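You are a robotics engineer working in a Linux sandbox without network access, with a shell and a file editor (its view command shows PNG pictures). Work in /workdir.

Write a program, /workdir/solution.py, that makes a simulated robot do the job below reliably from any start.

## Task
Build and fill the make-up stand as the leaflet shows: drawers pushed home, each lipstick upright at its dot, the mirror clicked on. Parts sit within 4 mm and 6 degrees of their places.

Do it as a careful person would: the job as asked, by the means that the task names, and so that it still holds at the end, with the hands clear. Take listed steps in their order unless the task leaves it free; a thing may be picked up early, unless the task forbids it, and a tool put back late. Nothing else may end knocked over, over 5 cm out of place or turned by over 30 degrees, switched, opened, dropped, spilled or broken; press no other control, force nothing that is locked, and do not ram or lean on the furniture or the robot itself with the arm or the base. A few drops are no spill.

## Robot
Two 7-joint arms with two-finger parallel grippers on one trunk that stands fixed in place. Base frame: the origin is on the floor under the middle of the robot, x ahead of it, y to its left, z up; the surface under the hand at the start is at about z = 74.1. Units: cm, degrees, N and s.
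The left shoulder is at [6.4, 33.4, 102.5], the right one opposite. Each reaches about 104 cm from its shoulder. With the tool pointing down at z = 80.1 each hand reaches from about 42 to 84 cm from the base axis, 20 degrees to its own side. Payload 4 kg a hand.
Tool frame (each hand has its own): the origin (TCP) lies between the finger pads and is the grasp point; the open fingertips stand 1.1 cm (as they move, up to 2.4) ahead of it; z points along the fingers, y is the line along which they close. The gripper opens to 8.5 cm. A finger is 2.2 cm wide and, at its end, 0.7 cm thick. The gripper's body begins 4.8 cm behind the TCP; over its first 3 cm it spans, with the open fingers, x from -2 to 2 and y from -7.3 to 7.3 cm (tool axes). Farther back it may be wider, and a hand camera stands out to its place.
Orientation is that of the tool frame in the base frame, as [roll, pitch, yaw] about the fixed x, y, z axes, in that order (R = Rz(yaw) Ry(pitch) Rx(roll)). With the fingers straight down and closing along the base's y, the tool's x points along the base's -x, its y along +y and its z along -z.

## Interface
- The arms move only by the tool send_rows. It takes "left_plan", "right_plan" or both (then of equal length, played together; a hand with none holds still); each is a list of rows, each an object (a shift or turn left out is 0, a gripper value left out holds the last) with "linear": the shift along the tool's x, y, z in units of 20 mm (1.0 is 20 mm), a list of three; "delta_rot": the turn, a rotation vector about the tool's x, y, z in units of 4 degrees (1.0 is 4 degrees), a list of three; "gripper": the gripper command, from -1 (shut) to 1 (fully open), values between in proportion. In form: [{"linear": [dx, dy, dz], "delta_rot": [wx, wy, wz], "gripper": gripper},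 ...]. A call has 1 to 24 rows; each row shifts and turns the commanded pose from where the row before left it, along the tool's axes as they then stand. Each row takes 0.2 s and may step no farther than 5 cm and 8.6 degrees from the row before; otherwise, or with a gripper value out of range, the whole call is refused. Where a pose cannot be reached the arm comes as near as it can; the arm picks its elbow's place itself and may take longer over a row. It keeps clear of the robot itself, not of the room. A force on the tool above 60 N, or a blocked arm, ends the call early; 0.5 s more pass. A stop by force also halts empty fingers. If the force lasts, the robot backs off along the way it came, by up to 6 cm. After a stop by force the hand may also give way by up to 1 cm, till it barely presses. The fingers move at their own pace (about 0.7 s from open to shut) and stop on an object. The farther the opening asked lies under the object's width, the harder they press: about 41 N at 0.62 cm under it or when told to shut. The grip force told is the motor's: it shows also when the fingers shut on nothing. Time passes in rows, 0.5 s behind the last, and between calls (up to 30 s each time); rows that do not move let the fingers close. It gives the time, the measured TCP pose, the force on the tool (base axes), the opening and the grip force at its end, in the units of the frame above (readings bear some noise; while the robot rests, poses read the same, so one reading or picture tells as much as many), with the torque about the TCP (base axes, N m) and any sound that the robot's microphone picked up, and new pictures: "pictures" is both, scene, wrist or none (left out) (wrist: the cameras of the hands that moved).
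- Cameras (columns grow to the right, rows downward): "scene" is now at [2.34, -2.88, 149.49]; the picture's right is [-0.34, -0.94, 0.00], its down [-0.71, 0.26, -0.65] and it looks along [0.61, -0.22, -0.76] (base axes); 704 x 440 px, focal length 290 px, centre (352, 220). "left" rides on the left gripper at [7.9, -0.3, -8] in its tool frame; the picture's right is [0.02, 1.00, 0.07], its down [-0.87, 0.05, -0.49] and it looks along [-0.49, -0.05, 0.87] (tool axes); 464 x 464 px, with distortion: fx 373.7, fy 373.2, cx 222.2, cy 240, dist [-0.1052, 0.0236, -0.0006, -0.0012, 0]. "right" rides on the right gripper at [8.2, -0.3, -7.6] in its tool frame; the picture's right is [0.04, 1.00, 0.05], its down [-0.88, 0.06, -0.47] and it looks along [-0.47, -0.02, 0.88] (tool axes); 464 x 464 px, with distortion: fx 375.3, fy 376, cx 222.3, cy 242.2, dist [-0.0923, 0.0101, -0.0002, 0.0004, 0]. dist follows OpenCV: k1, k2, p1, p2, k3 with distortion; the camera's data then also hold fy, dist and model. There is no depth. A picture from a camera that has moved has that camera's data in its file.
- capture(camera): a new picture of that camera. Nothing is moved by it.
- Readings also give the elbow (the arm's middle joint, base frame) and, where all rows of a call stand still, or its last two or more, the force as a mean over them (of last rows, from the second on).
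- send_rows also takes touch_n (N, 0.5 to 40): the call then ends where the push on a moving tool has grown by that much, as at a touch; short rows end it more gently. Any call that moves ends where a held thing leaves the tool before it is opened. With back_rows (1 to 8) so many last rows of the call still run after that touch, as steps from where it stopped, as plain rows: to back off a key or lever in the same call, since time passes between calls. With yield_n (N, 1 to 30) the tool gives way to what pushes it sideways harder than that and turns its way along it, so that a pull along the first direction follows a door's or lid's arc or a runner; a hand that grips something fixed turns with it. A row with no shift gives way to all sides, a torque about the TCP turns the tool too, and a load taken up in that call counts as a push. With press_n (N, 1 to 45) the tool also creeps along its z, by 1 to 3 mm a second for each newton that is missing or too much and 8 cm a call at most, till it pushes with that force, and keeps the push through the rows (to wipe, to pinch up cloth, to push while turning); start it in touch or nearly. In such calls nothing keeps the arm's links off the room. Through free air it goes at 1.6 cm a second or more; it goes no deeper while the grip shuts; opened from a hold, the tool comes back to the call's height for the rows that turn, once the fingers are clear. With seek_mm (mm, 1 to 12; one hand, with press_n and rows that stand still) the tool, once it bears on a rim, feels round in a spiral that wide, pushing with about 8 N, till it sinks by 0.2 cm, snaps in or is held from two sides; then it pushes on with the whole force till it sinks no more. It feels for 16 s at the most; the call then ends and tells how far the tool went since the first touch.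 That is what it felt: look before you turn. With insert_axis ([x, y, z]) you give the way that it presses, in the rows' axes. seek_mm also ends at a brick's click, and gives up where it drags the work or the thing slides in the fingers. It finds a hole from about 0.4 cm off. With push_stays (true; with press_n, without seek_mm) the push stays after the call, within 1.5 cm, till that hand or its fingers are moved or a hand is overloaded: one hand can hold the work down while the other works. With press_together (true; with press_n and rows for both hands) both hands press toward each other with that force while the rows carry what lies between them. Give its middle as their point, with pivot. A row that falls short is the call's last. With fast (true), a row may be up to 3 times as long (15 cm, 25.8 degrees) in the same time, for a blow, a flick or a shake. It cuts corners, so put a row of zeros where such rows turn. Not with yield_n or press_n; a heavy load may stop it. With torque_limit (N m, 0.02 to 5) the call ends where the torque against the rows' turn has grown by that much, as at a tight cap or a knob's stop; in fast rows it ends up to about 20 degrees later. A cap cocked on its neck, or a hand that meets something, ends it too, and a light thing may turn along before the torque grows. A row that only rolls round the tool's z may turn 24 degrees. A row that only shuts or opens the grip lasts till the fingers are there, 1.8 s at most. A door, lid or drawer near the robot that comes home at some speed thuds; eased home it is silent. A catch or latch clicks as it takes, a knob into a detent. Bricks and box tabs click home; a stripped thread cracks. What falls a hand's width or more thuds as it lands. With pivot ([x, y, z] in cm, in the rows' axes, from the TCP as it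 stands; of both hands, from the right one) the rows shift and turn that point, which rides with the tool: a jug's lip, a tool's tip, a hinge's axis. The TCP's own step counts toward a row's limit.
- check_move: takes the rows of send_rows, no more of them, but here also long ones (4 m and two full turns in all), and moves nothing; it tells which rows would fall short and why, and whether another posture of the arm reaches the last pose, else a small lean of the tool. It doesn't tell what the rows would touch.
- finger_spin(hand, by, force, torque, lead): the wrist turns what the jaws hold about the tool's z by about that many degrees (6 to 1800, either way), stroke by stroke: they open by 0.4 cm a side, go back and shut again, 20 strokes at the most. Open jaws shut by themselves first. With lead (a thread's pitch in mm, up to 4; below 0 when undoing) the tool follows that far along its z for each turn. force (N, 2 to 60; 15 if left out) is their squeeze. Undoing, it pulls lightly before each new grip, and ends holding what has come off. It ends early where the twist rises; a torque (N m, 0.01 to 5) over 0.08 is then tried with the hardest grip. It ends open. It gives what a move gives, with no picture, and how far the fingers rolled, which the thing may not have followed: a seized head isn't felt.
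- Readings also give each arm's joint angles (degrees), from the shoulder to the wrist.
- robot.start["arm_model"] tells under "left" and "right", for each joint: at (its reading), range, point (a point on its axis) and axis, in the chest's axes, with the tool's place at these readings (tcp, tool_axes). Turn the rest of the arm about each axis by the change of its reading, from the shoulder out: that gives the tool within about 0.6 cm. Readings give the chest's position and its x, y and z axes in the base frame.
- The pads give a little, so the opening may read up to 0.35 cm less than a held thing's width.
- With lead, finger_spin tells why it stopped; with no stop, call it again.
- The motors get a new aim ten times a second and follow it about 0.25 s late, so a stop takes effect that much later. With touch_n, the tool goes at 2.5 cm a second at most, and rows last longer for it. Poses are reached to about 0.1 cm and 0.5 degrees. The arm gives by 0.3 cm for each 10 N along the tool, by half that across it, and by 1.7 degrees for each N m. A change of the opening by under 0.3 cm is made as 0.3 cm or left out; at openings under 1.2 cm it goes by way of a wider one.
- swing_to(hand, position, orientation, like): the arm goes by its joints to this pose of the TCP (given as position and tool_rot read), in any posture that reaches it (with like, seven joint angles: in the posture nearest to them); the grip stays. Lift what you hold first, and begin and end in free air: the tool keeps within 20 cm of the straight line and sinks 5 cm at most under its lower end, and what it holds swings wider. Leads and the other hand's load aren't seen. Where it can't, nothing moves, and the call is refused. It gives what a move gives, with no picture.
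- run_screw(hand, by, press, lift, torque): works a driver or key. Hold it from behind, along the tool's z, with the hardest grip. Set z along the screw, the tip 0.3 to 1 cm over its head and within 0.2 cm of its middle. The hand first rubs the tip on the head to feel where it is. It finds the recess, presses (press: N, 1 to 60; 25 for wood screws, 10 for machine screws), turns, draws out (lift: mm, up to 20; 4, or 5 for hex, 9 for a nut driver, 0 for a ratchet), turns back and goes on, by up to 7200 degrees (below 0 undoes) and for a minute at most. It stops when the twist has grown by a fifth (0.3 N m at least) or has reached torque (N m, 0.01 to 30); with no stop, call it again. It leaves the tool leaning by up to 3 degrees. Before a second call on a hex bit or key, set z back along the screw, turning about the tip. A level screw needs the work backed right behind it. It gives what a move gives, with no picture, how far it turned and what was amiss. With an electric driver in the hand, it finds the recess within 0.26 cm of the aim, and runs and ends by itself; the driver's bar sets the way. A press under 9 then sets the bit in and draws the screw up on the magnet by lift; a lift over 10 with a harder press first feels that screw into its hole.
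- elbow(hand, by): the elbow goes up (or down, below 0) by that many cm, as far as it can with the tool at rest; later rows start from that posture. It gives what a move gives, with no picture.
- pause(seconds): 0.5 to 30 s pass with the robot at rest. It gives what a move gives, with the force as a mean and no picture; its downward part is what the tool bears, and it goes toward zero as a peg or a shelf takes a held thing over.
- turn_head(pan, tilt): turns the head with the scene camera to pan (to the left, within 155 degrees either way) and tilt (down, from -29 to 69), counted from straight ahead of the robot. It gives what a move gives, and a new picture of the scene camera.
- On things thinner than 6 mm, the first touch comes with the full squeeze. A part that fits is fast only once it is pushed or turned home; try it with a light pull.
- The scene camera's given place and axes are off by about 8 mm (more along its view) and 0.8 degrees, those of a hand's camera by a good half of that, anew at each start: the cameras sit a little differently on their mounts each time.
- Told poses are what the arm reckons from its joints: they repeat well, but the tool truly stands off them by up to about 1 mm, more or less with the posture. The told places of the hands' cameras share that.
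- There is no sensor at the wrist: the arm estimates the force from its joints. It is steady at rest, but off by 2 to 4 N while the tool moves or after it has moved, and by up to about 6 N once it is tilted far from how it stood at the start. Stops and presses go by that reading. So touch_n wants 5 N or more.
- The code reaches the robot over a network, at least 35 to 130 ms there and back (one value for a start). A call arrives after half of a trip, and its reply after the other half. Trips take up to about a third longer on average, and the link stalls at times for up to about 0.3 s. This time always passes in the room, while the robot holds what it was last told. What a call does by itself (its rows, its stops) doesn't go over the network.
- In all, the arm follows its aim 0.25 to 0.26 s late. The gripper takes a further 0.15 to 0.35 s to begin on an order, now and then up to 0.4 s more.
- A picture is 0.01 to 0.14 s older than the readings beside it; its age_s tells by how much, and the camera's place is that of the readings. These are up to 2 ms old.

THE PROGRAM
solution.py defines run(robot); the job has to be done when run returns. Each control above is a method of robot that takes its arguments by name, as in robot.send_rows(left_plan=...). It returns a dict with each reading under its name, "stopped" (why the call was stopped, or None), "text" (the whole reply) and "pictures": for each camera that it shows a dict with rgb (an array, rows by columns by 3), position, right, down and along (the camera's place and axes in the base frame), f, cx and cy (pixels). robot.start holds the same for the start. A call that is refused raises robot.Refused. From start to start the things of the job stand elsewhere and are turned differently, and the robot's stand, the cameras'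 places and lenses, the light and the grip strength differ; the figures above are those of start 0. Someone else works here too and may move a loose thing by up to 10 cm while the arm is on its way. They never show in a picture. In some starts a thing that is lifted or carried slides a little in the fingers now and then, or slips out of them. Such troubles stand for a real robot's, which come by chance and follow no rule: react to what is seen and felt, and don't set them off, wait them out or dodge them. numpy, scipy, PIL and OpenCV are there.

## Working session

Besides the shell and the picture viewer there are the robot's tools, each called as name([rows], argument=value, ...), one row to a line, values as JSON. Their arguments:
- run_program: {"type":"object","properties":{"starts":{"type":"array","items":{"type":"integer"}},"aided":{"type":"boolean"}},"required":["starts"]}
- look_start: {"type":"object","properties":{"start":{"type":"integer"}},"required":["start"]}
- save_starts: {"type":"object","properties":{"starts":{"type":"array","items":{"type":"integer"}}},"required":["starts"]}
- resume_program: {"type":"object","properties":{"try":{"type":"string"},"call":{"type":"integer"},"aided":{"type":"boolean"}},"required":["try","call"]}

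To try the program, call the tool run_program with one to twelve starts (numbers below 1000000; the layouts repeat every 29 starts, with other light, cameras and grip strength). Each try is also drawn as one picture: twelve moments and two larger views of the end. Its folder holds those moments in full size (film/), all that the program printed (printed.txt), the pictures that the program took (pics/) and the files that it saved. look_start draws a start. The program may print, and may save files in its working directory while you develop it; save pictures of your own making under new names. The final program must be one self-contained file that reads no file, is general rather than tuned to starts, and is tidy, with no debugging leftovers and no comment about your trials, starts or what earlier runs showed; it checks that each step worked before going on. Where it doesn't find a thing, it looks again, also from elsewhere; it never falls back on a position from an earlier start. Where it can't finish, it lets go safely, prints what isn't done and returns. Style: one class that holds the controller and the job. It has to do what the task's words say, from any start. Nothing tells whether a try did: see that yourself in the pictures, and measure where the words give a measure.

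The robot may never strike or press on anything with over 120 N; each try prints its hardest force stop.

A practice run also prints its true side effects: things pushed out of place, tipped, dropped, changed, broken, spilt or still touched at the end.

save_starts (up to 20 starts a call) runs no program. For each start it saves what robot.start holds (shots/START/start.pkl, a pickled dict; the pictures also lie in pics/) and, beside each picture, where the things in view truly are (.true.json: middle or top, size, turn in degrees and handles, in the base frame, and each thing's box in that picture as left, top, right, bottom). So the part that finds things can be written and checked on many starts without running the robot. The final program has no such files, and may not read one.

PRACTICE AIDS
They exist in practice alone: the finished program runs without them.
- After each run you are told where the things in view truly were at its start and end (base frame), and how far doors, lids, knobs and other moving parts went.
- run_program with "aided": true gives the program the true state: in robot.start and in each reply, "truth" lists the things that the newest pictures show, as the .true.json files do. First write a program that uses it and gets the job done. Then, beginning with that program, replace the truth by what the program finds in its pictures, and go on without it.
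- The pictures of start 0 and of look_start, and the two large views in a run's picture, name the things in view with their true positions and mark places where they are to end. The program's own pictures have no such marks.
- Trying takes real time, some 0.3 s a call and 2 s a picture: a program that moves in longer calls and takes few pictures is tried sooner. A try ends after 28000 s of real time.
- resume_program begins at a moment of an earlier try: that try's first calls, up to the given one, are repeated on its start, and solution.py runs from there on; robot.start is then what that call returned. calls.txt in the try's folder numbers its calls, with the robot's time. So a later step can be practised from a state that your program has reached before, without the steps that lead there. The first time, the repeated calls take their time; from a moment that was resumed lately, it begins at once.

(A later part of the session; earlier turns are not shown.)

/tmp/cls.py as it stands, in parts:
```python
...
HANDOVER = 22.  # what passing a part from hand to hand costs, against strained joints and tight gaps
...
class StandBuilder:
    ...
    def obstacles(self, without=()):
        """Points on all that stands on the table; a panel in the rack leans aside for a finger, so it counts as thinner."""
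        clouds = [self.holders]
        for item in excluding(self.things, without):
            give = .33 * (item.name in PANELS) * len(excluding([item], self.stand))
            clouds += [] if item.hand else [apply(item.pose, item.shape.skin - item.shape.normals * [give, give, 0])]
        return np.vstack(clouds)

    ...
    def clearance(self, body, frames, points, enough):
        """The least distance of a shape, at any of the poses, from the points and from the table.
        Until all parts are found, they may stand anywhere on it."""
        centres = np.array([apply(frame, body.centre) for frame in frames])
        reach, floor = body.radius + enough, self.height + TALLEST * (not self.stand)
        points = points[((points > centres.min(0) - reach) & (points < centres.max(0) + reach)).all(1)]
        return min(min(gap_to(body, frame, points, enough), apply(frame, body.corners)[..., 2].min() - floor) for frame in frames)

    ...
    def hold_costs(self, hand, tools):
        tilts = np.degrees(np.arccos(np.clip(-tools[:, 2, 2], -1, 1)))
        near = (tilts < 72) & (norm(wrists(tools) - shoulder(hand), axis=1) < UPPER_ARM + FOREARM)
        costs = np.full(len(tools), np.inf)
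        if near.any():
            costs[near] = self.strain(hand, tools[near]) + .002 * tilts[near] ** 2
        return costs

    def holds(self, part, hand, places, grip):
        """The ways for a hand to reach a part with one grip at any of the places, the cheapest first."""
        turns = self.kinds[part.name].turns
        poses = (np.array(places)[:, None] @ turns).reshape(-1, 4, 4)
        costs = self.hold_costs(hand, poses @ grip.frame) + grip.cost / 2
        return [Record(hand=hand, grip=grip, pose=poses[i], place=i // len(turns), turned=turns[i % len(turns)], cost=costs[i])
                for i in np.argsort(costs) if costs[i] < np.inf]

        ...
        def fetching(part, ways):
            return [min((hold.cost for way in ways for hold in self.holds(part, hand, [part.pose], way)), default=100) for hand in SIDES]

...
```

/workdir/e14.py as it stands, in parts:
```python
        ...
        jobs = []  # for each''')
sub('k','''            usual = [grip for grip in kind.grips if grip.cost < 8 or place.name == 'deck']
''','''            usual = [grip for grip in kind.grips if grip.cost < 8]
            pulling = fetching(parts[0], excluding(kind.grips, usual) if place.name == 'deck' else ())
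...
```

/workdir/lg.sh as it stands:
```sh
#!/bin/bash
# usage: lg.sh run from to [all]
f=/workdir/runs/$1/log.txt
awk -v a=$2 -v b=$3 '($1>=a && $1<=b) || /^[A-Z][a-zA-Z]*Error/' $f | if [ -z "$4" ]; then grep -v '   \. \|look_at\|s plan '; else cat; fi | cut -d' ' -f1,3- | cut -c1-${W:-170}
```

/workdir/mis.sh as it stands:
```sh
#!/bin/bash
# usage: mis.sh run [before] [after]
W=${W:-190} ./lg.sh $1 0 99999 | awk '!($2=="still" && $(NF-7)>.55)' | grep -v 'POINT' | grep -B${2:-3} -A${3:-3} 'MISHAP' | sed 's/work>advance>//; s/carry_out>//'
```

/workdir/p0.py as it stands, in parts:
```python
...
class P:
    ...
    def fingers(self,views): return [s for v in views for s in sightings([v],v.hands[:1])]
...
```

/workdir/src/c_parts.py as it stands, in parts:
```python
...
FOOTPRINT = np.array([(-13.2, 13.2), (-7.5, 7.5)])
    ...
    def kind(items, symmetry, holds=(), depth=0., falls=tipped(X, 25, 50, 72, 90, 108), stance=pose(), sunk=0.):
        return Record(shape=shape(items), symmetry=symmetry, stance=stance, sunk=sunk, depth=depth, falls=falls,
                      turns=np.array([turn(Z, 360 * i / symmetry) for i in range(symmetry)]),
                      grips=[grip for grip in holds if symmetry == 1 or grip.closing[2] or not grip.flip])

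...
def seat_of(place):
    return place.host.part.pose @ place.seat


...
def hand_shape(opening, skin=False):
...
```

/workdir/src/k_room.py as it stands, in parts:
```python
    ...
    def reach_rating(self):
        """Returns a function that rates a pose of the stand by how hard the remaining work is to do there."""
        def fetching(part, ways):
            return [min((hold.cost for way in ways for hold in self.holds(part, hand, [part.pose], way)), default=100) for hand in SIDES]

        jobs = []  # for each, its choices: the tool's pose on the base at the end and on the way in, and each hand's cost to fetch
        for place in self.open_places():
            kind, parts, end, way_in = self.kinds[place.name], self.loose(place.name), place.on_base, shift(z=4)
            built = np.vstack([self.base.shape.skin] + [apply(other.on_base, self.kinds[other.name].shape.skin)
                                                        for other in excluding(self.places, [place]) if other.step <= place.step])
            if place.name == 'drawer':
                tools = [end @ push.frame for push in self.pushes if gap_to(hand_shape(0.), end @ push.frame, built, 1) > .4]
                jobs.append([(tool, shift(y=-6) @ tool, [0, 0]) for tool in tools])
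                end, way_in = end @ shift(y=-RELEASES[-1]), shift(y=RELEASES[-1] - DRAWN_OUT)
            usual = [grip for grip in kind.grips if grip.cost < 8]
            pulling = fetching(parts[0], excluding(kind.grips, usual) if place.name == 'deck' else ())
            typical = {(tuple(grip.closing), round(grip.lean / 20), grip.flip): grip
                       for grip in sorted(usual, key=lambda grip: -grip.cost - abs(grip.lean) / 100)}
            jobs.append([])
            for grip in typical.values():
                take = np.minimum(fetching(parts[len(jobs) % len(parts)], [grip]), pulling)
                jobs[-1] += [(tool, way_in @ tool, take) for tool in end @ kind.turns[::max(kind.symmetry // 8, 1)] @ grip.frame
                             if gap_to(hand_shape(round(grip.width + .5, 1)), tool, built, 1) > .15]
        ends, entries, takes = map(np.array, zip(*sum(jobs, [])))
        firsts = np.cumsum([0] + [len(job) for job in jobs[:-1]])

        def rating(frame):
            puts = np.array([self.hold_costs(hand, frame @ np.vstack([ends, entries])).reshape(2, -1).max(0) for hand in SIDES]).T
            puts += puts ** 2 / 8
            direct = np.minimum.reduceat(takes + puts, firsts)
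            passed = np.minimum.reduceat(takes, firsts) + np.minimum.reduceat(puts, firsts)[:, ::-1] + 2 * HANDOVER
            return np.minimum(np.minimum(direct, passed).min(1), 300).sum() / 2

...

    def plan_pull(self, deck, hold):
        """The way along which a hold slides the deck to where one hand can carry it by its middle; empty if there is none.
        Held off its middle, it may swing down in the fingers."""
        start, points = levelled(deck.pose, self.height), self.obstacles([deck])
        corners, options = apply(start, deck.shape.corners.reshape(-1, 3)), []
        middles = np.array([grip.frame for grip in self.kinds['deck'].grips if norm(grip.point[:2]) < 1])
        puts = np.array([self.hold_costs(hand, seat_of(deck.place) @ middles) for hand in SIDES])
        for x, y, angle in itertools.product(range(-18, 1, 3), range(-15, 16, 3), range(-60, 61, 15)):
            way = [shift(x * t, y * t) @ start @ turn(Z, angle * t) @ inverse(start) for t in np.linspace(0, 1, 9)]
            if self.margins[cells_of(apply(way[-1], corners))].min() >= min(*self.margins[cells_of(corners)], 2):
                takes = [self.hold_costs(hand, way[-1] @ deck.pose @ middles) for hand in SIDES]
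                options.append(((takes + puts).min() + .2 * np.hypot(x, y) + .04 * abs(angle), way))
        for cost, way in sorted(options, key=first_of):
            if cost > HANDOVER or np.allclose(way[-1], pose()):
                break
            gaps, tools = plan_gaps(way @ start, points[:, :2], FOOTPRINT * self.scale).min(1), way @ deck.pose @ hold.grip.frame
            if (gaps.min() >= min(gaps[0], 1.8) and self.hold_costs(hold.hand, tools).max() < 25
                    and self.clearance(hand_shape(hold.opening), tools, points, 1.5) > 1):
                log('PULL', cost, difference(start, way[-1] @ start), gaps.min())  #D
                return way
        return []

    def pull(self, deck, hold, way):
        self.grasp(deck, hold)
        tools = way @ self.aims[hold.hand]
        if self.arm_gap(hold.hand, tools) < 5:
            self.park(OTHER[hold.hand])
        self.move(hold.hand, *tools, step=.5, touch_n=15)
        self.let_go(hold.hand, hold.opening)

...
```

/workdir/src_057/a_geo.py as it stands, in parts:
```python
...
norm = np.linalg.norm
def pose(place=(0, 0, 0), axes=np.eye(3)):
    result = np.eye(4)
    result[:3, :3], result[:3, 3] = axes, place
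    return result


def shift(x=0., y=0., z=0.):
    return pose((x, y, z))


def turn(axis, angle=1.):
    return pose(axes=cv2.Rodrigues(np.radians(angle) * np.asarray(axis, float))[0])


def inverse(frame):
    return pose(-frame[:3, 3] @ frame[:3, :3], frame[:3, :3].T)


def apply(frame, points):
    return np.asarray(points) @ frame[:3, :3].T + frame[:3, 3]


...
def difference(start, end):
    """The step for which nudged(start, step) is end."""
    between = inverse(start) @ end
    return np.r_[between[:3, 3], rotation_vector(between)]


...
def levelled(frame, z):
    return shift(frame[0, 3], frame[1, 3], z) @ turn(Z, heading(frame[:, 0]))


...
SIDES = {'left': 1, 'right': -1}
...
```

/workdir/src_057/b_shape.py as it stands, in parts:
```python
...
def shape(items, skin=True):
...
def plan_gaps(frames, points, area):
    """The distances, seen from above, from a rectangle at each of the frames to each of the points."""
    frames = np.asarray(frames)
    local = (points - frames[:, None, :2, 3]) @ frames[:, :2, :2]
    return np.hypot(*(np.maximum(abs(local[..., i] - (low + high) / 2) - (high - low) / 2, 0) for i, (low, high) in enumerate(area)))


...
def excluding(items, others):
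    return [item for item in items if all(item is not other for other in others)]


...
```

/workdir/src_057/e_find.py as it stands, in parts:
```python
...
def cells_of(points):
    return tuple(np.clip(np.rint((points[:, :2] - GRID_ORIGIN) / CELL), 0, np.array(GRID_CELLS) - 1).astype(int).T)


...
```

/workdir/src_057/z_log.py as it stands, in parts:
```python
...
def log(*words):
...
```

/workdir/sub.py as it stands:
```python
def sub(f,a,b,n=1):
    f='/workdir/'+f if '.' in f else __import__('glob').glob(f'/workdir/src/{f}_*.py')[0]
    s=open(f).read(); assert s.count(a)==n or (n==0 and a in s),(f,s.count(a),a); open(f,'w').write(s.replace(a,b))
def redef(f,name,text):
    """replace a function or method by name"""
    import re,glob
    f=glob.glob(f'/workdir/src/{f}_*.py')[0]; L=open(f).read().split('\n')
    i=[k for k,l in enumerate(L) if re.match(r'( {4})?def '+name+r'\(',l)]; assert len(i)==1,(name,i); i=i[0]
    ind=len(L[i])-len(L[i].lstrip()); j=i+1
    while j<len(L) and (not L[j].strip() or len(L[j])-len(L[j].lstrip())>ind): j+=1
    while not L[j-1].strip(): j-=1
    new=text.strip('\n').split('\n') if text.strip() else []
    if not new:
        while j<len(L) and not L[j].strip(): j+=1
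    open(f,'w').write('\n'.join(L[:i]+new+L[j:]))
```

```bash
cd /workdir && cat > e15.py <<'EOF'
from sub import *
sub('k','''        def fetching(part, ways):
            return [min((hold.cost for way in ways for hold in self.holds(part, hand, [part.pose], way)), default=100) for hand in SIDES]

''','')
sub('k','''            usual = [grip for grip in kind.grips if grip.cost < 8]
            pulling = fetching(parts[0], excluding(kind.grips, usual) if place.name == 'deck' else ())
''','''            usual = [grip for grip in kind.grips if grip.cost < 8 or place.name == 'deck']
''')
sub('k','''            jobs.append([])
            for grip in typical.values():
                take = np.minimum(fetching(parts[len(jobs) % len(parts)], [grip]), pulling)
''','''            jobs.append([])
            part = parts[len(jobs) % len(parts)]
            efforts, ways = zip(*self.slides(part, self.obstacles(self.stand + [part])) if part.name == 'deck' else [(0, [part.pose])])
            for grip in typical.values():
                take = [min([hold.cost + efforts[hold.place] for hold in self.holds(part, hand, np.array(ways)[:, -1], grip)],
                            default=100) for hand in SIDES]
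''')
redef('k','plan_pull','''
    def slides(self, deck, points):
        """The ways along which the deck can slide over the table past the points, each with its cost."""
        start, corners = levelled(deck.pose, deck.pose[2, 3]), deck.shape.corners.reshape(-1, 3)
        points = np.unique(np.round(2 * points[:, :2]) / 2, axis=0)
        for x, y, angle in itertools.product(range(-18, 1, 3), range(-15, 16, 3), range(-60, 61, 15)):
            way = [shift(x * t, y * t) @ start @ turn(Z, angle * t) for t in np.linspace(0, 1, 9)]
            inland = [self.margins[cells_of(apply(end, corners))].min() for end in (start, way[-1])]
            gaps = plan_gaps(way, points, FOOTPRINT * self.scale).min(1)
            if inland[1] >= min(inland[0], 2) and gaps.min() >= min(gaps[0], 1.8):
                yield .2 * np.hypot(x, y) + .04 * abs(angle), way

    def plan_pull(self, deck, hold):
        """The way along which a hold slides the deck to where one hand can carry it by its middle, or None.
        Held off its middle, it may swing down in the fingers."""
        def cost(effort, way):
            return effort + min((self.hold_costs(hand, way[-1] @ middles) + puts[hand]).min() for hand in SIDES)

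        middles = np.array([grip.frame for grip in self.kinds['deck'].grips if norm(grip.point[:2]) < 1])
        puts, points = {hand: self.hold_costs(hand, seat_of(deck.place) @ middles) for hand in SIDES}, self.obstacles([deck])
        for effort, way in sorted(self.slides(deck, points), key=lambda slide: cost(*slide)):
            if not effort or cost(effort, way) > 30:
                break
            tools = way @ hold.grip.frame
            if self.hold_costs(hold.hand, tools).max() < 25 and self.clearance(hand_shape(hold.opening), tools, points, 1.5) > 1:
                log('PULL', cost(effort, way), difference(way[0], way[-1]))  #D
                return way
        return None
''')
sub('k','tools = way @ self.aims[hold.hand]','tools = way @ inverse(way[0]) @ self.aims[hold.hand]')
EOF
python e15.py && python build.py && UPTO=5 timeout 570 python dry.py 2>&1 | sed 's/ grasps//; s/ drags//; s/ rows//; s/faults //' | cut -c1-220
```

```text
2561 lines
0: 5/19 7 1 877 23s  []  right [0 -0.3 2.3] 0 6.10 4.70 right [0 -0.3 2.3
1: 5/19 9 1 1130 24s deck35 []  right [0 -0.3 2.7] -30 20.76 4.80 right [0 -0.3  | PULL 4.15 [-4.95 -4.53 0 0 0 15] | right [0 -0.3 2.7] -10 7.27 4.80 right [0 -0.3 2
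2: 5/19 6 1 681 33s  []  right [0 -0.3 2.7] 30 8.91 4.80 right [0 -0.3 2.
3: 5/19 8 1 889 24s  []  right [0 -0.3 2.3] 0 9.79 4.70 right [0 -0.3 2.3
4: 5/19 8 1 1024 25s  [6.0]  right [0 -0.3 2.3] 0 8.44 4.80 right [0 -0.3 2.3
5: 5/19 6 0 738 22s deck97H deck32 [5.3]  right [0 5.2 3.1] 55 35.80 4.70 left [7 -0.3 2.7 H | PULL 22.54 [-0.35 -8.99 0 0 0 -30] | right [0 -0.3 2.7] 30 22.82 4.80 right [0 -0.3 2
6: 5/19 7 1 834 20s deck33 []  right [0 -0.3 2.7] 40 13.25 4.90 right [0 -0.3 2 | PULL 5.14 [5.21 9.48 0 0 0 0] | right [0 -0.3 2.3] 10 9.82 4.90 right [0 -0.3 2.
7: 5/19 10 1 1065 25s deck27 []  left [0 -0.3 2.7] 30 16.71 4.80 left [0 -0.3 2.7 | PULL 7.67 [2.58 -1.54 0 0 0 15] | left [0 -0.3 2.7] 30 8.24 4.80 left [0 -0.3 2.7]
8: 5/19 7 1 849 28s deck44 []  right [0 5.2 3.1] -5 22.31 4.60 right [0 5.2 3.1 | PULL 3.61 [-5.88 7.44 0 0 0 0] | right [0 -0.3 2.3] 0 5.60 4.70 right [0 -0.3 2.3
9: 5/19 8 1 1184 27s deck64H []  right [-7 -0.3 2.7] -30 31.81 5.50 left [0 -0.3  H
10: 5/19 7 0 897 23s back28H deck26 []  right [0 -0.3 2.7] 20 18.24 4.70 right [0 -0.3 2 | PULL 3.21 [0.66 5.96 0 0 0 0] | right [0 -0.3 2.3] 0 6.64 4.70 right [0 -0.3 2.3
11: 5/19 9 1 1043 28s  []  right [0 -0.3 2.7] -40 12.04 4.70 right [0 -0.3  | PULL 4.72 [0 0 0 0 0 -15] | right [0 -0.3 2.7] -30 8.15 4.70 right [0 -0.3 2
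12: 5/19 8 2 953 21s  []  right [0 -0.3 2.7] 30 10.51 4.80 right [0 -0.3 2
13: 5/19 7 1 868 21s  []  right [0 -0.3 2.3] 0 5.85 4.90 right [0 -0.3 2.3
14: 5/19 7 1 911 24s deck44 []  right [0 5.2 3.1] -20 21.72 4.70 right [0 5.2 3. | PULL 5.84 [-2.63 12.45 0 0 0 30] | right [0 -0.3 2.3] 10 6.52 4.90 right [0 -0.3 2.
15: 5/19 7 1 917 25s  []  right [0 -0.3 2.7] -10 8.93 4.60 right [0 -0.3 2
16: 5/19 5 0 611 18s  []  right [0 -0.3 2.7] 10 13.63 4.70 right [0 -0.3 2
17: 5/19 6 1 713 19s  []  right [0 -0.3 2.3] 0 4.67 4.60 right [0 -0.3 2.3
18: 5/19 7 1 787 21s deck25 []  right [0 -0.3 2.7] 30 15.27 4.80 right [0 -0.3 2 | PULL 8.19 [0 0 0 0 0 -15] | right [0 -0.3 2.7] 30 8.88 4.80 right [0 -0.3 2.
19: 5/19 10 2 1141 22s deck33 []  right [0 -0.3 2.7] 40 11.53 4.70 right [0 -0.3 2 | PULL 6.78 [2.8 -1.07 0 0 0 0] | right [0 -0.3 2.7] 20 10.02 4.70 right [0 -0.3 2
20: 5/19 6 0 731 22s deck63H []  right [0 -0.3 2.7] -30 8.73 4.60 left [7 -0.3 2. H | PULL 7.53 [-6.62 -1.07 0 0 0 -30] | right [0 -0.3 2.7] -10 10.94 4.60 right [0 -0.3 
21: 5/19 7 1 914 26s deck92H []  right [0 5.2 3.1] -40 24.73 4.70 left [-7 -0.3 2 H | PULL 12.38 [8.02 14.02 0 0 0 -45] | right [0 -0.3 2.7] -30 10.83 4.80 right [0 -0.3 
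22: 5/19 7 1 913 23s  []  right [0 -0.3 2.3] 0 4.55 4.90 right [0 -0.3 2.3
23: 5/19 8 1 978 24s deck48 []  right [0 5.2 3.1] 25 22.65 4.60 right [0 5.2 3.1 | PULL 8.74 [-13.19 -7.15 0 0 0 45] | right [0 -0.3 2.3] 0 6.12 4.60 right [0 -0.3 2.3
24: 5/19 6 0 771 20s deck44 []  right [0 5.2 3.1] -10 21.94 4.60 right [0 5.2 3. | PULL 6.67 [0.05 6 0 0 0 30] | right [0 -0.3 2.7] 10 10.16 4.60 right [0 -0.3 2
25: 5/19 7 0 756 21s deck53 deck33 deck29 []  right [0 5.2 3.1] -30 29.11 4.70 right [0 5.2 3. | PULL 21.35 [6.7 -0.26 0 0 0 15] | left [0 -0.3 2.7] 50 14.96 4.70 left [0 -0.3 2.7 | PULL 16.66 [4.33 -4.15 0 0 0 0] | left
26: 5/19 7 1 726 25s deck25 []  left [0 -0.3 2.7] 40 15.13 4.60 left [0 -0.3 2.7 | PULL 10.32 [2.48 3.44 0 0 0 0] | left [0 -0.3 2.7] 40 10.32 4.60 left [0 -0.3 2.7
27: 5/19 7 1 806 22s deck59 []  right [0 5.2 3.1] 30 26.01 4.60 right [0 5.2 3.1 | PULL 11.94 [-11.56 -5.32 0 0 0 30] | right [0 -0.3 2.7] -20 11.15 4.70 right [0 -0.3 
28: 5/19 6 0 760 23s deck50 []  right [2.8 -0.3 2.7] 30 28.38 5.40 right [2.8 -0 | PULL 6.74 [13.4 -0.73 0 0 0 0] | right [0 -0.3 2.7] 20 7.40 4.70 right [0 -0.3 2.
```

```bash
cd /workdir && cat > e16.py <<'EOF'
from sub import *
sub('k','''        jobs = []  # for each, its choices: the tool's pose on the base at the end and on the way in, and each hand's cost to fetch
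''','''        jobs = []  # for each, its choices: the tool's pose on the base at the end and on the way in, the costs to fetch and to pass on
''')
sub('k','shift(y=-6) @ tool, [0, 0]) for','shift(y=-6) @ tool, [0, 0], [0]) for')
sub('k','''            part = parts[len(jobs) % len(parts)]
''','''            part, passing = parts[len(jobs) % len(parts)], [HANDOVER * (6 if place.name == 'deck' else 2)]
''')
sub('k','[(tool, way_in @ tool, take) for','[(tool, way_in @ tool, take, passing) for')
sub('k','ends, entries, takes = map','ends, entries, takes, passings = map')
sub('k','np.minimum.reduceat(takes, firsts) + np.minimum.reduceat(puts, firsts)[:, ::-1] + 2 * HANDOVER','np.minimum.reduceat(takes + passings, firsts) + np.minimum.reduceat(puts, firsts)[:, ::-1]')
EOF
grep -q passings src/k_room.py || python e16.py; python build.py && UPTO=5 timeout 570 python dry.py 9 5 25 20 2>&1 | sed 's/ grasps//; s/ drags//; s/ rows//; s/faults //' | cut -c1-320; grep -h "stand " w/dry9.txt w/dry5.txt w/dry25.txt | cut -c1-150
```

```text
2561 lines
9: 5/19 8 1 1184 25s deck64H []  right [-7 -0.3 2.7] -30 31.81 5.50 left [0 -0.3  H
5: 5/19 6 0 738 20s deck97H deck32 [5.3]  right [0 5.2 3.1] 55 35.80 4.70 left [7 -0.3 2.7 H | PULL 22.54 [-0.35 -8.99 0 0 0 -30] | right [0 -0.3 2.7] 30 22.82 4.80 right [0 -0.3 2
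25: 5/19 7 0 756 21s deck53 deck33 deck29 []  right [0 5.2 3.1] -30 29.11 4.70 right [0 5.2 3. | PULL 21.35 [6.7 -0.26 0 0 0 15] | left [0 -0.3 2.7] 50 14.96 4.70 left [0 -0.3 2.7 | PULL 16.66 [4.33 -4.15 0 0 0 0] | left [0 -0.3 2.7] 50 12.46 4.70 left [0 -0.3 2.7
20: 5/19 6 0 731 22s deck63H []  right [0 -0.3 2.7] -30 8.73 4.60 left [7 -0.3 2. H | PULL 7.53 [-6.62 -1.07 0 0 0 -30] | right [0 -0.3 2.7] -10 10.94 4.60 right [0 -0.3 
19 12s stand 915 stay 1374.74 best 142.32 64.25 [84.72 -11.89 73.77 0 0 19.8] [63.72 9.11 73.77 0 0 -70.2]
15 10s stand 977 stay 46.75 best 70.75 46.75 [64.46 7.78 73.94 0 0 -163.2] [64.46 7.78 73.94 0 0 -163.2]
16 11s stand 1555 stay 51.58 best 63.58 51.58 [60.85 18.6 74.16 0 0 139] [60.85 18.6 74.16 0 0 139]
```

```bash
cd /workdir && W=150 ./mis.sh 058_start155 4 1 | cut -c1-170 | head -70
```

```text
61 likeliest powder brush 0.22 59 [39.82 -53.98 75.27]
81 likeliest powder brush 0.24 59 [42.37 -48.28 75.27]
88 likeliest powder brush 0.27 59 [44.11 -44.36 75.1]
111 likeliest powder brush 0.29 59 [44.12 -44.36 75.1]
118 MISHAP the powder brush is nowhere to be seen work>survey>find
139 likeliest base 0.83 6 [56.56 -22.37 74.78]
--
178 likeliest powder brush 0.23 59 [44.1 -44.32 75.11]
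198 likeliest powder brush 0.24 59 [44.12 -44.33 75.13]
206 likeliest powder brush 0.35 59 [44.16 -44.34 75.22]
230 likeliest powder brush 0.36 59 [44.16 -44.36 75.22]
237 MISHAP the powder brush is nowhere to be seen work>survey>find
258 likeliest base 0.83 6 [56.54 -22.38 74.81]
--
296 likeliest powder brush 0.23 59 [39.81 -54.03 75.24]
317 likeliest powder brush 0.24 59 [44.14 -44.33 75.15]
325 likeliest powder brush 0.34 59 [44.12 -44.35 75.2]
349 likeliest powder brush 0.36 59 [44.13 -44.36 75.2]
357 MISHAP the powder brush is nowhere to be seen work>survey>find
378 likeliest base 0.83 6 [56.52 -22.39 74.78]
--
411 likeliest mirror 0.59 1 [53.22 15.54 75.58]
411 likeliest post 0.46 19 [45.92 -40.39 75.18]
411 CHOSEN upright left [0 0 5.2] -10 1.30 3.20 left [0 0 5.2] -10 0.45 3.20 meet None cost 1.76
416 measure upright 0.79 [0.05 -0.01 0.02 0.07 0.16 0.12]
424 MISHAP stopped in row 5 (left hand): the held thing left the tool insert>poise>travel>cross>move>play
460 measure base 0.83 [0 -0.01 -0.03 -0.04 0.07 -0.03] [0.02 -0.05 0 -0.04 -0.04 0.05] [0.02 -0.05 0 -0.03 -0.03 0.04] [0.02 0 -0.02 -0.01 -0.01 -0.02
--
1098 measure powder brush 0.81 [0 0.06 0.16 -0.06 0.01 0] deck 0.67 [-0.01 0.02 0.02 -0.01 0.01 0.14] [0 0 -0.02 -0.05 0.07 -0.05]
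1098 PLACED powder brush [-0.01 0.06 0.09 -0.02 -0.41 0]
1098 CHOSEN post right [0 0 5.4] 0 1.11 3.60 right [0 0 5.4] 0 0.91 3.60 meet None cost 2.02
1103 measure post 0.74 [-0.01 0 0 -0.01 0.01 0.18]
1116 MISHAP stopped in row 4 (right hand): the held thing left the tool insert>poise>travel>cross>move>play
1152 measure deck 0.75 [0.01 -0.01 -0.04 -0.02 -0.01 0] [-0.02 -0.02 0.1 -0.05 0 0] [-0.01 -0.02 0 -0.03 0.05 0.01] [-0.03 -0.01 0.13 0.01 -0.03 0.05]
1160 measure post 0.36 [-0.02 -0.05 0.06 -0.74 0.92 -0.13] [0 0.01 0 -0.01 0 0] [0 0.01 0 -0.01 0 0]
1160 likeliest post 0.60 1 [48.71 -26.81 75.17]
1160 REFOUND post [48.71 -26.81 75.44 88.3 -4 51.4]
1160 MISHAP no hand can put the post aside plan_step>plan_aside
1160 NUDGE post right 3.09 [57.09 -33.21 77.94 -160 -40 66.3] [-5.49 2.41 0]
1206 measure deck 0.74 [0.02 -0.01 -0.02 -0.05 0.01 0] [-0.02 -0.02 0.09 -0.05 0.01 0.01] [0 0 -0.01 -0.05 0.06 0.02] [-0.02 0 0.12 0 -0.01 0.05]
1206 still post 0.51 143.43 [0.27 0 0.21 0.07 -0.07 1.25]
1212 measure post 0.50 [0.17 0 0.05 0.11 0.06 -0.76] [0 0 0 0 0 0]
1212 MISHAP no hand can put the post aside plan_step>plan_aside
1247 measure deck 0.76 [0.02 -0.01 -0.04 -0.04 -0.02 0.01] [-0.03 -0.02 0.09 -0.04 0 0.03] [0.01 0 0.01 -0.04 0.07 0.02] [0 0 0 -0.05 0.06 0.02]
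1255 measure post 0.53 [0.01 -0.02 0.1 0.15 0.07 -0.56] [0 0 0 0 0 0]
1255 MISHAP no hand can bring the post to its place plan_step
1290 measure deck 0.76 [0.01 -0.03 -0.05 -0.03 -0.01 -0.02] [-0.05 -0.02 0.09 -0.04 -0.04 0.04] [-0.02 0 0 -0.05 0.03 0.01] [-0.01 0 0.01 -0.05 0.03 0
1290 MISHAP no hand can bring the post to its place plan_step
1324 measure deck 0.76 [0.01 -0.03 -0.03 -0.02 -0.01 -0.04] [-0.05 -0.02 0.08 -0.03 -0.03 0.05] [-0.02 0.01 -0.01 -0.06 0.02 0.02] [-0.03 0 -0.01 -0.0
1324 MISHAP no hand can bring the post to its place plan_step
1358 measure deck 0.76 [0 -0.02 -0.03 -0.01 0 -0.02] [-0.04 -0.02 0.09 -0.03 -0.03 0.05] [-0.02 -0.01 0.01 -0.03 0.02 0.02] [-0.02 -0.01 0.01 -0.03 0.
1358 MISHAP no hand can bring the post to its place plan_step
```

```bash
cd /workdir && W=150 ./lg.sh 058_start155 0 118 | cut -c1-120 | tail -22; W=150 ./lg.sh 058_start155 400 411 | grep brush; python fs.py 058_start155 0.55 1160 1212; sed -n '/def find(/,/^    def [a-z_]*(self.*$/p' src/g_see.py; grep -n "def " src/g_see.py src/e_find.py
```

```text
22 likeliest leaflet 0.76 6 [89.2 -0.12 75.26]
30 ELBOW left [88 36 34 89 9 36 13] [68 34 0 88 40 42 -11]
48 calibrated 25.33 74.79 [0.26 -0.7 0.78 0.84 -0.48 0.01] [-0.45 0.05 -0.85 0.29 0.31 0.62] 0.84 0.92
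48 likeliest upright 0.80 1 [68.33 10.76 75.12]
48 likeliest back panel 0.58 1 [70.6 23.97 74.79]
48 likeliest upright 0.77 1 [69.86 15.94 75.18]
48 likeliest upright 0.75 1 [69.8 20.17 75.19]
48 likeliest ruby lipstick 0.57 1 [58.46 -54.68 74.84]
48 likeliest rose lipstick 0.59 1 [61.02 -37.33 74.84]
48 likeliest coral lipstick 0.67 1 [71.71 -34.21 74.81]
48 likeliest plum lipstick 0.60 1 [39.09 -67.88 74.91]
48 likeliest cocoa lipstick 0.61 1 [45.86 -63.67 74.89]
48 likeliest onyx lipstick 0.66 1 [59.47 -45.21 74.82]
48 likeliest powder brush 0.61 1 [47.65 -36.5 75.25]
48 likeliest powder brush 0.23 59 [38.93 -54.17 75.23]
56 likeliest powder brush 0.25 59 [39.83 -53.99 75.27]
61 likeliest powder brush 0.22 59 [39.82 -53.98 75.27]
81 likeliest powder brush 0.24 59 [42.37 -48.28 75.27]
88 likeliest powder brush 0.27 59 [44.11 -44.36 75.1]
111 likeliest powder brush 0.29 59 [44.12 -44.36 75.1]
118 MISHAP the powder brush is nowhere to be seen work>survey>find
118 POINT mishap
403 likeliest powder brush 0.57 1 [47.66 -36.5 75.26]
403 likeliest powder brush 0.23 59 [39.8 -54.01 75.22]
411 likeliest powder brush 0.45 19 [44.17 -44.38 75.25]
411 likeliest shadow brush 0.62 1 [39.81 -54.01 75.28]
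411 likeliest shadow brush 0.59 1 [42.37 -48.31 75.26]
(1531, 1530)
    def find(self, name, views, near=None, stances=None, enough=FOUND, perches=(), **options):
        """Finds a thing that isn't known yet, in one of the stances on the table or of the perches on other things.
        Where the views don't show it, more are taken and added to them."""
        kind = self.kinds[name]
        for attempt in range(6):
            score, item = self.likeliest(name, views, stances or [(kind.stance, kind.sunk)], near if attempt < 3 else None, **options)
            if perches and score < FOUND + .1:
                score, item = max((score, item), self.likeliest(name, views, perches, near, on_top=True, **options), key=first_of)
            if score > enough - .01 * attempt:
                self.things.append(item)
                return item
            place = near if near is not None and attempt == 0 else item and apply(item.pose, item.shape.centre)
            if attempt in (2, 4) or place is None:
                self.park_both()
                views += self.sweep(30 * (3 - attempt))
            else:
                views += self.look_round(place, 22 + kind.shape.radius, 2)
        raise LookupError(f'the {name} is nowhere to be seen')

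    def calibrate_on_fingers(self, hand, views):
src/g_see.py:4:    def picture(self, hand):
src/g_see.py:9:    def viewpoint(self, hand, points, distance, dislike, headroom):
src/g_see.py:33:    def look_at(self, points, distance, dislike, hands=SIDES, headroom=0.):
src/g_see.py:49:    def look_round(self, place, distance, count, hands=SIDES):
src/g_see.py:53:        def dislike(rays):
src/g_see.py:60:    def sweep(self, skew=0):
src/g_see.py:71:    def look_from(self, goals, opening):
src/g_see.py:82:    def resize(self, factor):
src/g_see.py:87:    def spread(self, item, spread):
src/g_see.py:91:    def overlaps(self, item, others):
src/g_see.py:101:    def likeliest(self, name, views, stances, near=None, height_doubt=.15, tilt_doubt=.5, on_top=False):
src/g_see.py:108:        def offers(stance, sunk):
src/g_see.py:135:    def find(self, name, views, near=None, stances=None, enough=FOUND, perches=(), **options):
src/g_see.py:154:    def calibrate_on_fingers(self, hand, views):
src/g_see.py:166:    def calibrate(self, views, parts):
src/g_see.py:168:        def scale_and_height(seen):
src/g_see.py:184:    def survey(self):
src/g_see.py:219:    def map_table(self, views):
src/e_find.py:20:def cells_of(points):
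src/e_find.py:24:def within(radius, place):
src/e_find.py:28:def distance_map(points):
src/e_find.py:34:def table_colour(views, height):
src/e_find.py:44:def uncovered(view, things):
src/e_find.py:54:def tones(view):
src/e_find.py:66:def likeness(values, colour):
src/e_find.py:68:    def closeness(name):
src/e_find.py:76:def showing(view, look):
src/e_find.py:84:def layer_maker(views, known, height, area=1, doubt=.6):
src/e_find.py:90:    def pictures(colour):
src/e_find.py:94:    def layer(colour, z):
src/e_find.py:104:def table_area(views, height):
src/e_find.py:113:def spread_out(points, count):
src/e_find.py:122:def marks_of(body, stance, sunk, with_edges):
src/e_find.py:141:def proposals(marks, period, layer, area):
src/e_find.py:161:def colour_match(subject, views, others):
```

View /workdir/v/a.jpg

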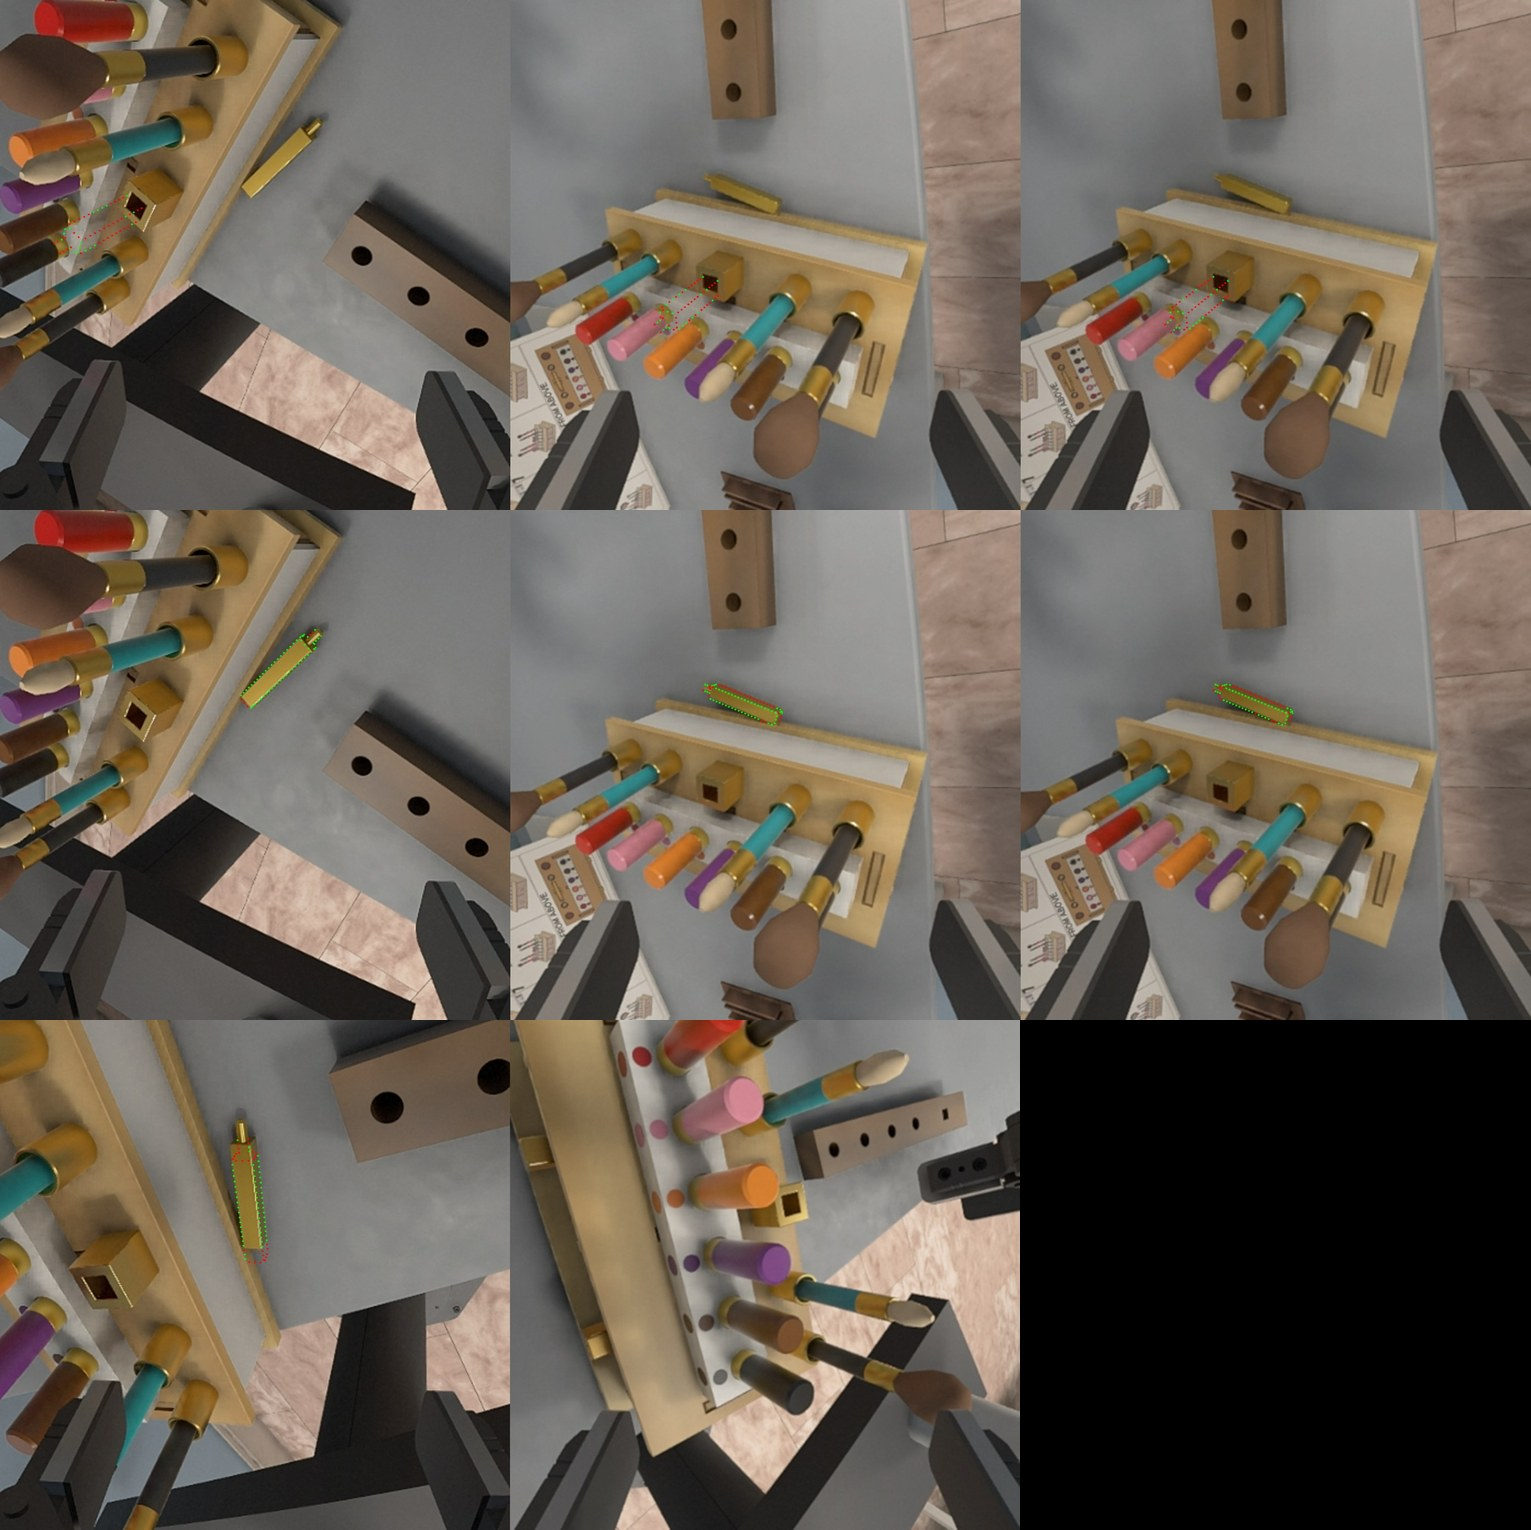

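```bash
cd /workdir && W=170 ./lg.sh 058_start155 1160 1175 all | cut -c1-170 | tail -14; cat t_nudge.py; python t_nudge.py 058_start155:1160:post 058_start155:1212:post 2>&1 | tail -22 | cut -c1-200; sed -n 1,133p src/g_see.py | sed -n '9,80p;101,133p'; sed -n 184,233p src/g_see.py
```

```text
1160 NUDGE post right 3.09 [57.09 -33.21 77.94 -160 -40 66.3] [-5.49 2.41 0]
1161    . r 2 [51.53 -38.63 95.81] err [0.02 -0.08 0] 0.31 F [0.6 0 -0.1] open 0.00  
1163    . l 12 [54.69 5.47 107.93] err [-0.03 0.12 -0.13] 0.61 F [1.4 0.2 -0.5] open 8.47  
1164    . l 11 [43.91 44.06 107.95] err [-0.09 0.06 -0.05] 0.30 F [0.3 -0.7 0.1] open 8.47  
1166    . r 8 [55.92 -38.11 95.77] err [0.01 -0.11 0.02] 0.33 F [-0.2 -2 0.3] open 0.00  
1167    . r 7 [57.6 -38.08 82.95] err [0.02 -0.03 -0.03] 0.15 F [-0.7 -1.5 -0.9] open 0.00  
1168    . r 9 [57.25 -34.7 79.38] err [0.02 -0.11 0] 0.21 F [-0.1 -1.7 0.7] open 0.00 {'touch_n': 20} 
1169    . r 2 [57.29 -34.6 79.4] err [0.07 -0.08 0.02] 0.35 F [-0.4 -1.4 0.3] open 0.00 {'touch_n': 20} 
1170    . r 21 [51.54 -30.71 78.02] err [-0.05 0.01 0.08] 0.35 F [1.2 -1.8 0.4] open 0.00 {'touch_n': 9} 
1171    . r 6 [52.58 -35.88 83.03] err [-0.06 -0.07 0.06] 0.35 F [0.4 -1.7 -1.2] open 0.00  
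1173    . r 10 [51.27 -43.17 106.56] err [-0.06 -0.03 0.07] 0.35 F [-0.5 -1.6 0.3] open 0.00  
1174    . r 9 [43.89 -64.37 108.06] err [-0.11 -0.05 0.06] 0.33 F [1.4 1.5 0.4] open 0.00  
1175    . l 13 [66.04 8.18 112.62] err [0.04 0.18 -0.21] 0.71 F [1.8 -1.7 -2.5] open 8.47  
1175    . r 8 [65.87 -52 112.92] err [-0.13 0 0.09] 0.17 F [1.3 -1.7 -0.3] open 8.53  
from t_find import *
ims=[]
for a in sys.argv[1:]:
    run,call,name=a.split(':'); p=at(run,int(call)); p.size_grips()
    for part in [t for t in p.loose() if name in t.name and p.fallen(t)]:
        for k in range(3):
            t=time.time(); r=p.plan_nudge(part)
            if not r: print(run,'none',time.time()-t); break
            hand,tool,push=r; print(run,part.name,apply(part.pose,part.shape.centre).round(1),hand,tool[:3,3].round(1),tool[:3,2].round(2),tool[:3,1].round(2),push.round(1),round(time.time()-t,1))
            part.pose=pose(push*.87)@part.pose
            if "52" in run: part.pose=shift(*apply(part.pose,part.shape.centre)[:2],p.height)@turn(Z,heading(part.pose[:,2]))@resting(part.shape,turn(Y,90))
            places=[q for q in p.open_places() if q.name==part.name]
            plan=p.plan_delivery(places,p.loose(part.name))
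            if plan: print('   plan',plan.take.hand,plan.take.grip.point,plan.put.hand,round(plan.cost)); break
            try: plan=p.plan_aside(part); print('   aside',plan.take.grip.point); break
            except RuntimeError as e: print('  ',e)
0 6s NUDGE post right 3.08 [57.09 -33.21 77.94 -160 -40 66.3] [-5.49 2.41 0]
058_start155 post [ 51.8 -29.3  75.6] right [ 57.1 -33.2  77.9] [-0.07  0.69 -0.72] [ 0.95 -0.18 -0.26] [-5.5  2.4  0. ] 4.8
   no hand can put the post aside
058_start155 none 7.774226665496826
058_start155 none 8.750890970230103
    def viewpoint(self, hand, points, distance, dislike, headroom):
        """The best tool pose from which to see the points, and its cost; dislike rates the lines of sight."""
        target, camera = points.mean(0), self.mounts[hand].told @ self.mounts[hand].pose
        obstacles, other = self.obstacles(), OTHER[hand]
        blockers = [(item.shape, self.where(item), -.1) for item in self.things]
        blockers.append((hand_shape(round(self.opening(other), 1)), self.tool(other), .3))
        tools = np.vstack([pose(target) @ GAZES @ shift(z=-distance - more) @ turn(X, -7) @ inverse(camera) for more in (0, 7, 16)])
        towards = apply(inverse(self.aims[hand] @ camera @ turn(X, 7)), target)
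        if angle_between(towards, Z) < 14 and norm(towards) > distance - 5:
            tools = np.vstack([tools, self.aims[hand][None]])
        eyes = (tools @ camera)[:, :3, 3]
        costs = self.strain(hand, tools, 10) + dislike(unit(target - eyes)) + .5 * abs(norm(target - eyes, axis=1) - distance)
        costs += 5 * np.maximum(self.height + headroom - tools[:, 2, 3], 0)
        costs += 4 * (norm(tools[:, :3, 3] - self.aims[hand][:3, 3], axis=1) > .1)
        best = np.inf, None
        for index in np.argsort(costs):
            if costs[index] >= best[0]:
                break
            if self.arm_gap(hand, [tools[index]]) > 6:
                cost = costs[index] + 25 * (1 - unhidden(eyes[index], points, blockers).mean())
                if cost < best[0] and self.clearance(hand_shape(WIDE_OPEN), [tools[index]], obstacles, 4) > 3.9:
                    best = cost, tools[index]
        return best

    def look_at(self, points, distance, dislike, hands=SIDES, headroom=0.):
        """A picture of the points by the free hand that sees them best, as a list of one view or none."""
        for _ in range(4):
            options = [(*self.viewpoint(hand, points, distance, dislike, headroom), hand) for hand in hands if not self.held(hand)]
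            cost, tool, hand = min(options, key=first_of)
            log('look_at', hand, cost)  #D
            if tool is None:
                break
            with contextlib.suppress(RuntimeError):
                if sum(apart(tool, self.aims[hand])) > .1:
                    self.travel(hand, tool)
                if self.opening(hand) < 8:
                    self.set_opening(hand, WIDE_OPEN)
                return [self.picture(hand)]
        return []

    def look_round(self, place, distance, count, hands=SIDES):
        """Pictures of a place from several sides, from above whatever may have come to stand there."""
        views = []

        def dislike(rays):
            return 20 * abs(rays[:, 2] + .85) + sum(30 * np.maximum(rays @ view.told[:3, 2] - .5, 0) for view in views)

        for _ in range(count):
            views += self.look_at(np.array([place]), distance, dislike, hands, TALLEST + 2)
        return views

    def sweep(self, skew=0):
        """Pictures of the whole table from above, by both hands at once."""
        columns = [((8, 0), (-52, -4)), ((28, 10), (-34, -3)), ((44, 20), (-12, 0))]
        views = []
        for x, lean, row in ((66, 36, columns), (51, 17, columns[::-1])):
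            for column in row:
                goals = {hand: shift(x, y, self.height + 38) @ turn(X, roll) @ turn(Z, -skew * SIDES[hand])
                         @ turn(Y, -lean) @ FINGERS_DOWN for hand, (y, roll) in zip(SIDES, column)}
                views += self.look_from(goals, WIDE_OPEN)
        return views

    def look_from(self, goals, opening):
        """Takes the free hands, high above the table, to their goals, and a picture with each."""
        paths, goals = {}, {hand: goal for hand, goal in goals.items() if not self.held(hand)}
        for hand, goal in goals.items():
            above = drawn_in(hand, shift(z=goal[2, 3] - self.aims[hand][2, 3]) @ self.aims[hand])
            paths[hand] = route(hand, self.joints(hand), [self.aims[hand], above], [goal])
        self.play(paths, opening)
        return [self.picture(hand) for hand in goals]

    # ------------------------------------------------------------ finding
    def likeliest(self, name, views, stances, near=None, height_doubt=.15, tilt_doubt=.5, on_top=False):
        """The best match in the views for a kind of thing, among the known things or on top of them, with its score."""
        kind, area, others = self.kinds[name], self.table, self.things
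        if near is not None:
            area = area * (.2 * within(9, near) + .8 * within(18, near))
        layer = layer_maker(views, [item for item in others if not on_top or item.name in (name, 'leaflet')], self.height, self.table)

        def offers(stance, sunk):
            period = 360 / kind.symmetry if stance[2, 2] > .99 else 360
            marks = marks_of(kind.shape, stance, sunk, on_top)
            for score, frame in proposals(marks, period, layer, area if area.any() else self.table):
                item = thing(name, kind.shape, shift(z=self.height) @ frame @ stance)
                item.sunk = sunk
                yield score, item

        best = -1., None
        ranked = heapq.merge(*itertools.starmap(offers, stances), key=lambda offer: -offer[0])
        for rank, (_, item) in enumerate(itertools.islice(ranked, 60)):
            upward = abs(item.pose[2, :3])
            shifts = (.25 + .05 * (kind.shape.high - kind.shape.low)) * (1 - upward) + height_doubt * upward
            spread = self.spread(item, np.r_[shifts, tilt_doubt * (1 - upward) + 3 * upward])
            if tilt_doubt > 2:
                fit(item, views, spread, others)
            elif kind.shape.radius < 5.5:
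                adjust(sightings(views, [item], others), [(item, spread * [1, 1, 1, 1, 1, 4], item.pose)], (3, 2))
            result = fit(item, views, spread, others, wide=kind.shape.radius >= 5.5)
            score = result.support * result.amount / (result.amount + 8) * colour_match(item, views, others)
            if score > best[0] and not self.overlaps(item, others):
                best = score, item
            if best[0] > FOUND + .1 * (rank < 19) and rank >= (6 if kind.symmetry == 1 else 1):
                break
        log('likeliest', name, best[0], rank, best[1] and best[1].pose[:3, 3])  #D
        return best
    def survey(self):
        """Calibrates the hand cameras and finds all parts and what stands in their way."""
        views = self.look_from({hand: shift(58, y, self.height + 38) @ turn(Y, -30) @ FINGERS_DOWN
                                for hand, y in zip(SIDES, (16, -30))}, 2.5) + self.sweep()
        for hand, mount in self.mounts.items():
            own = [view for view in views if view.name == hand]
            self.calibrate_on_fingers(hand, own[:2])
            mount.table = table_colour(own, self.height)
        self.resize(.96 / self.scale)
        self.things = []
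        self.table = table_area(views, self.height)
        large = ('base', 'deck', 'drawer', 'drawer')
        self.height = np.median([self.find(name, views, enough=.3, height_doubt=.8).pose[2, 3] for name in large])
        self.calibrate(views, self.things)
        self.things = []
        self.base, *_ = parts = [self.find(name, views) for name in large]
        self.find('leaflet', views)
        self.table &= within(REACH, shoulder('left')) | within(REACH, shoulder('right'))
        for hand, side in SIDES.items():
            self.parks[hand][1, 3] = side * max(44, side * self.base.pose[1, 3] + 42)
        for hand in SIDES:
            self.park(OTHER[hand])
            views += self.look_round(self.base.pose[:3, 3], 34, 3, [hand])
        self.calibrate(views, parts)
        rack = self.find('upright', views).pose[:3, 3] + 4 * Z
        for name in ('back panel', 'upright', 'upright'):
            self.find(name, views, rack)
        for shade in SHADES:
            self.find(shade + ' lipstick', views)
        brushes = [self.find(name, views) for name in CUPS for _ in CUPS[name]]
        self.find('mirror', views)
        self.find('post', views, np.mean([part.pose[:3, 3] for part in brushes], axis=0) + 5 * Z, enough=.3)
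        self.map_table(views)
        log_survey(self, views)  #D

    def map_table(self, views):
        """Maps the holders, of which the rack is hidden by its panels, the area of the job and the usable table top."""
        layer = layer_maker(views, self.things, self.height, self.table)
        dark = cv2.morphologyEx(np.uint8(np.maximum(layer('dark', .4), layer('dark', 2.6)) > .55), cv2.MORPH_OPEN, np.ones((4, 4)))
        dark |= distance_map(np.vstack([apply(panel.pose, panel.shape.skin[norm(panel.shape.skin, axis=1) < 3.5])
                                        for panel in self.things if panel.name in PANELS])) < 1.4
        cells = GRID_ORIGIN + 2 * CELL * np.argwhere(dark[::2, ::2])
        cells = cells[KDTree([item.pose[:2, 3] for item in self.things if self.kinds[item.name].stance[2, 3]]).query(cells)[0] < 6]
        self.holders = np.vstack([np.c_[cells, np.full(len(cells), self.height + z)] for z in (.9, 2.6)])
        points = self.obstacles()
        self.bounds = ConvexHull(np.vstack([points] + [(shoulder(hand), self.parks[hand][:3, 3]) for hand in SIDES])[:, :2]).equations
        outside = distance_map(points[points[:, 2] < self.height + 2])
        bare = cv2.morphologyEx(np.uint8(layer('table', 0) > .42), cv2.MORPH_CLOSE, np.ones((3, 3)))
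        self.margins = CELL * cv2.distanceTransform((outside < 1.5) | bare & (outside < 11), cv2.DIST_L2, 3)
        self.table = (outside < 3) | self.table & (outside < 25)
```

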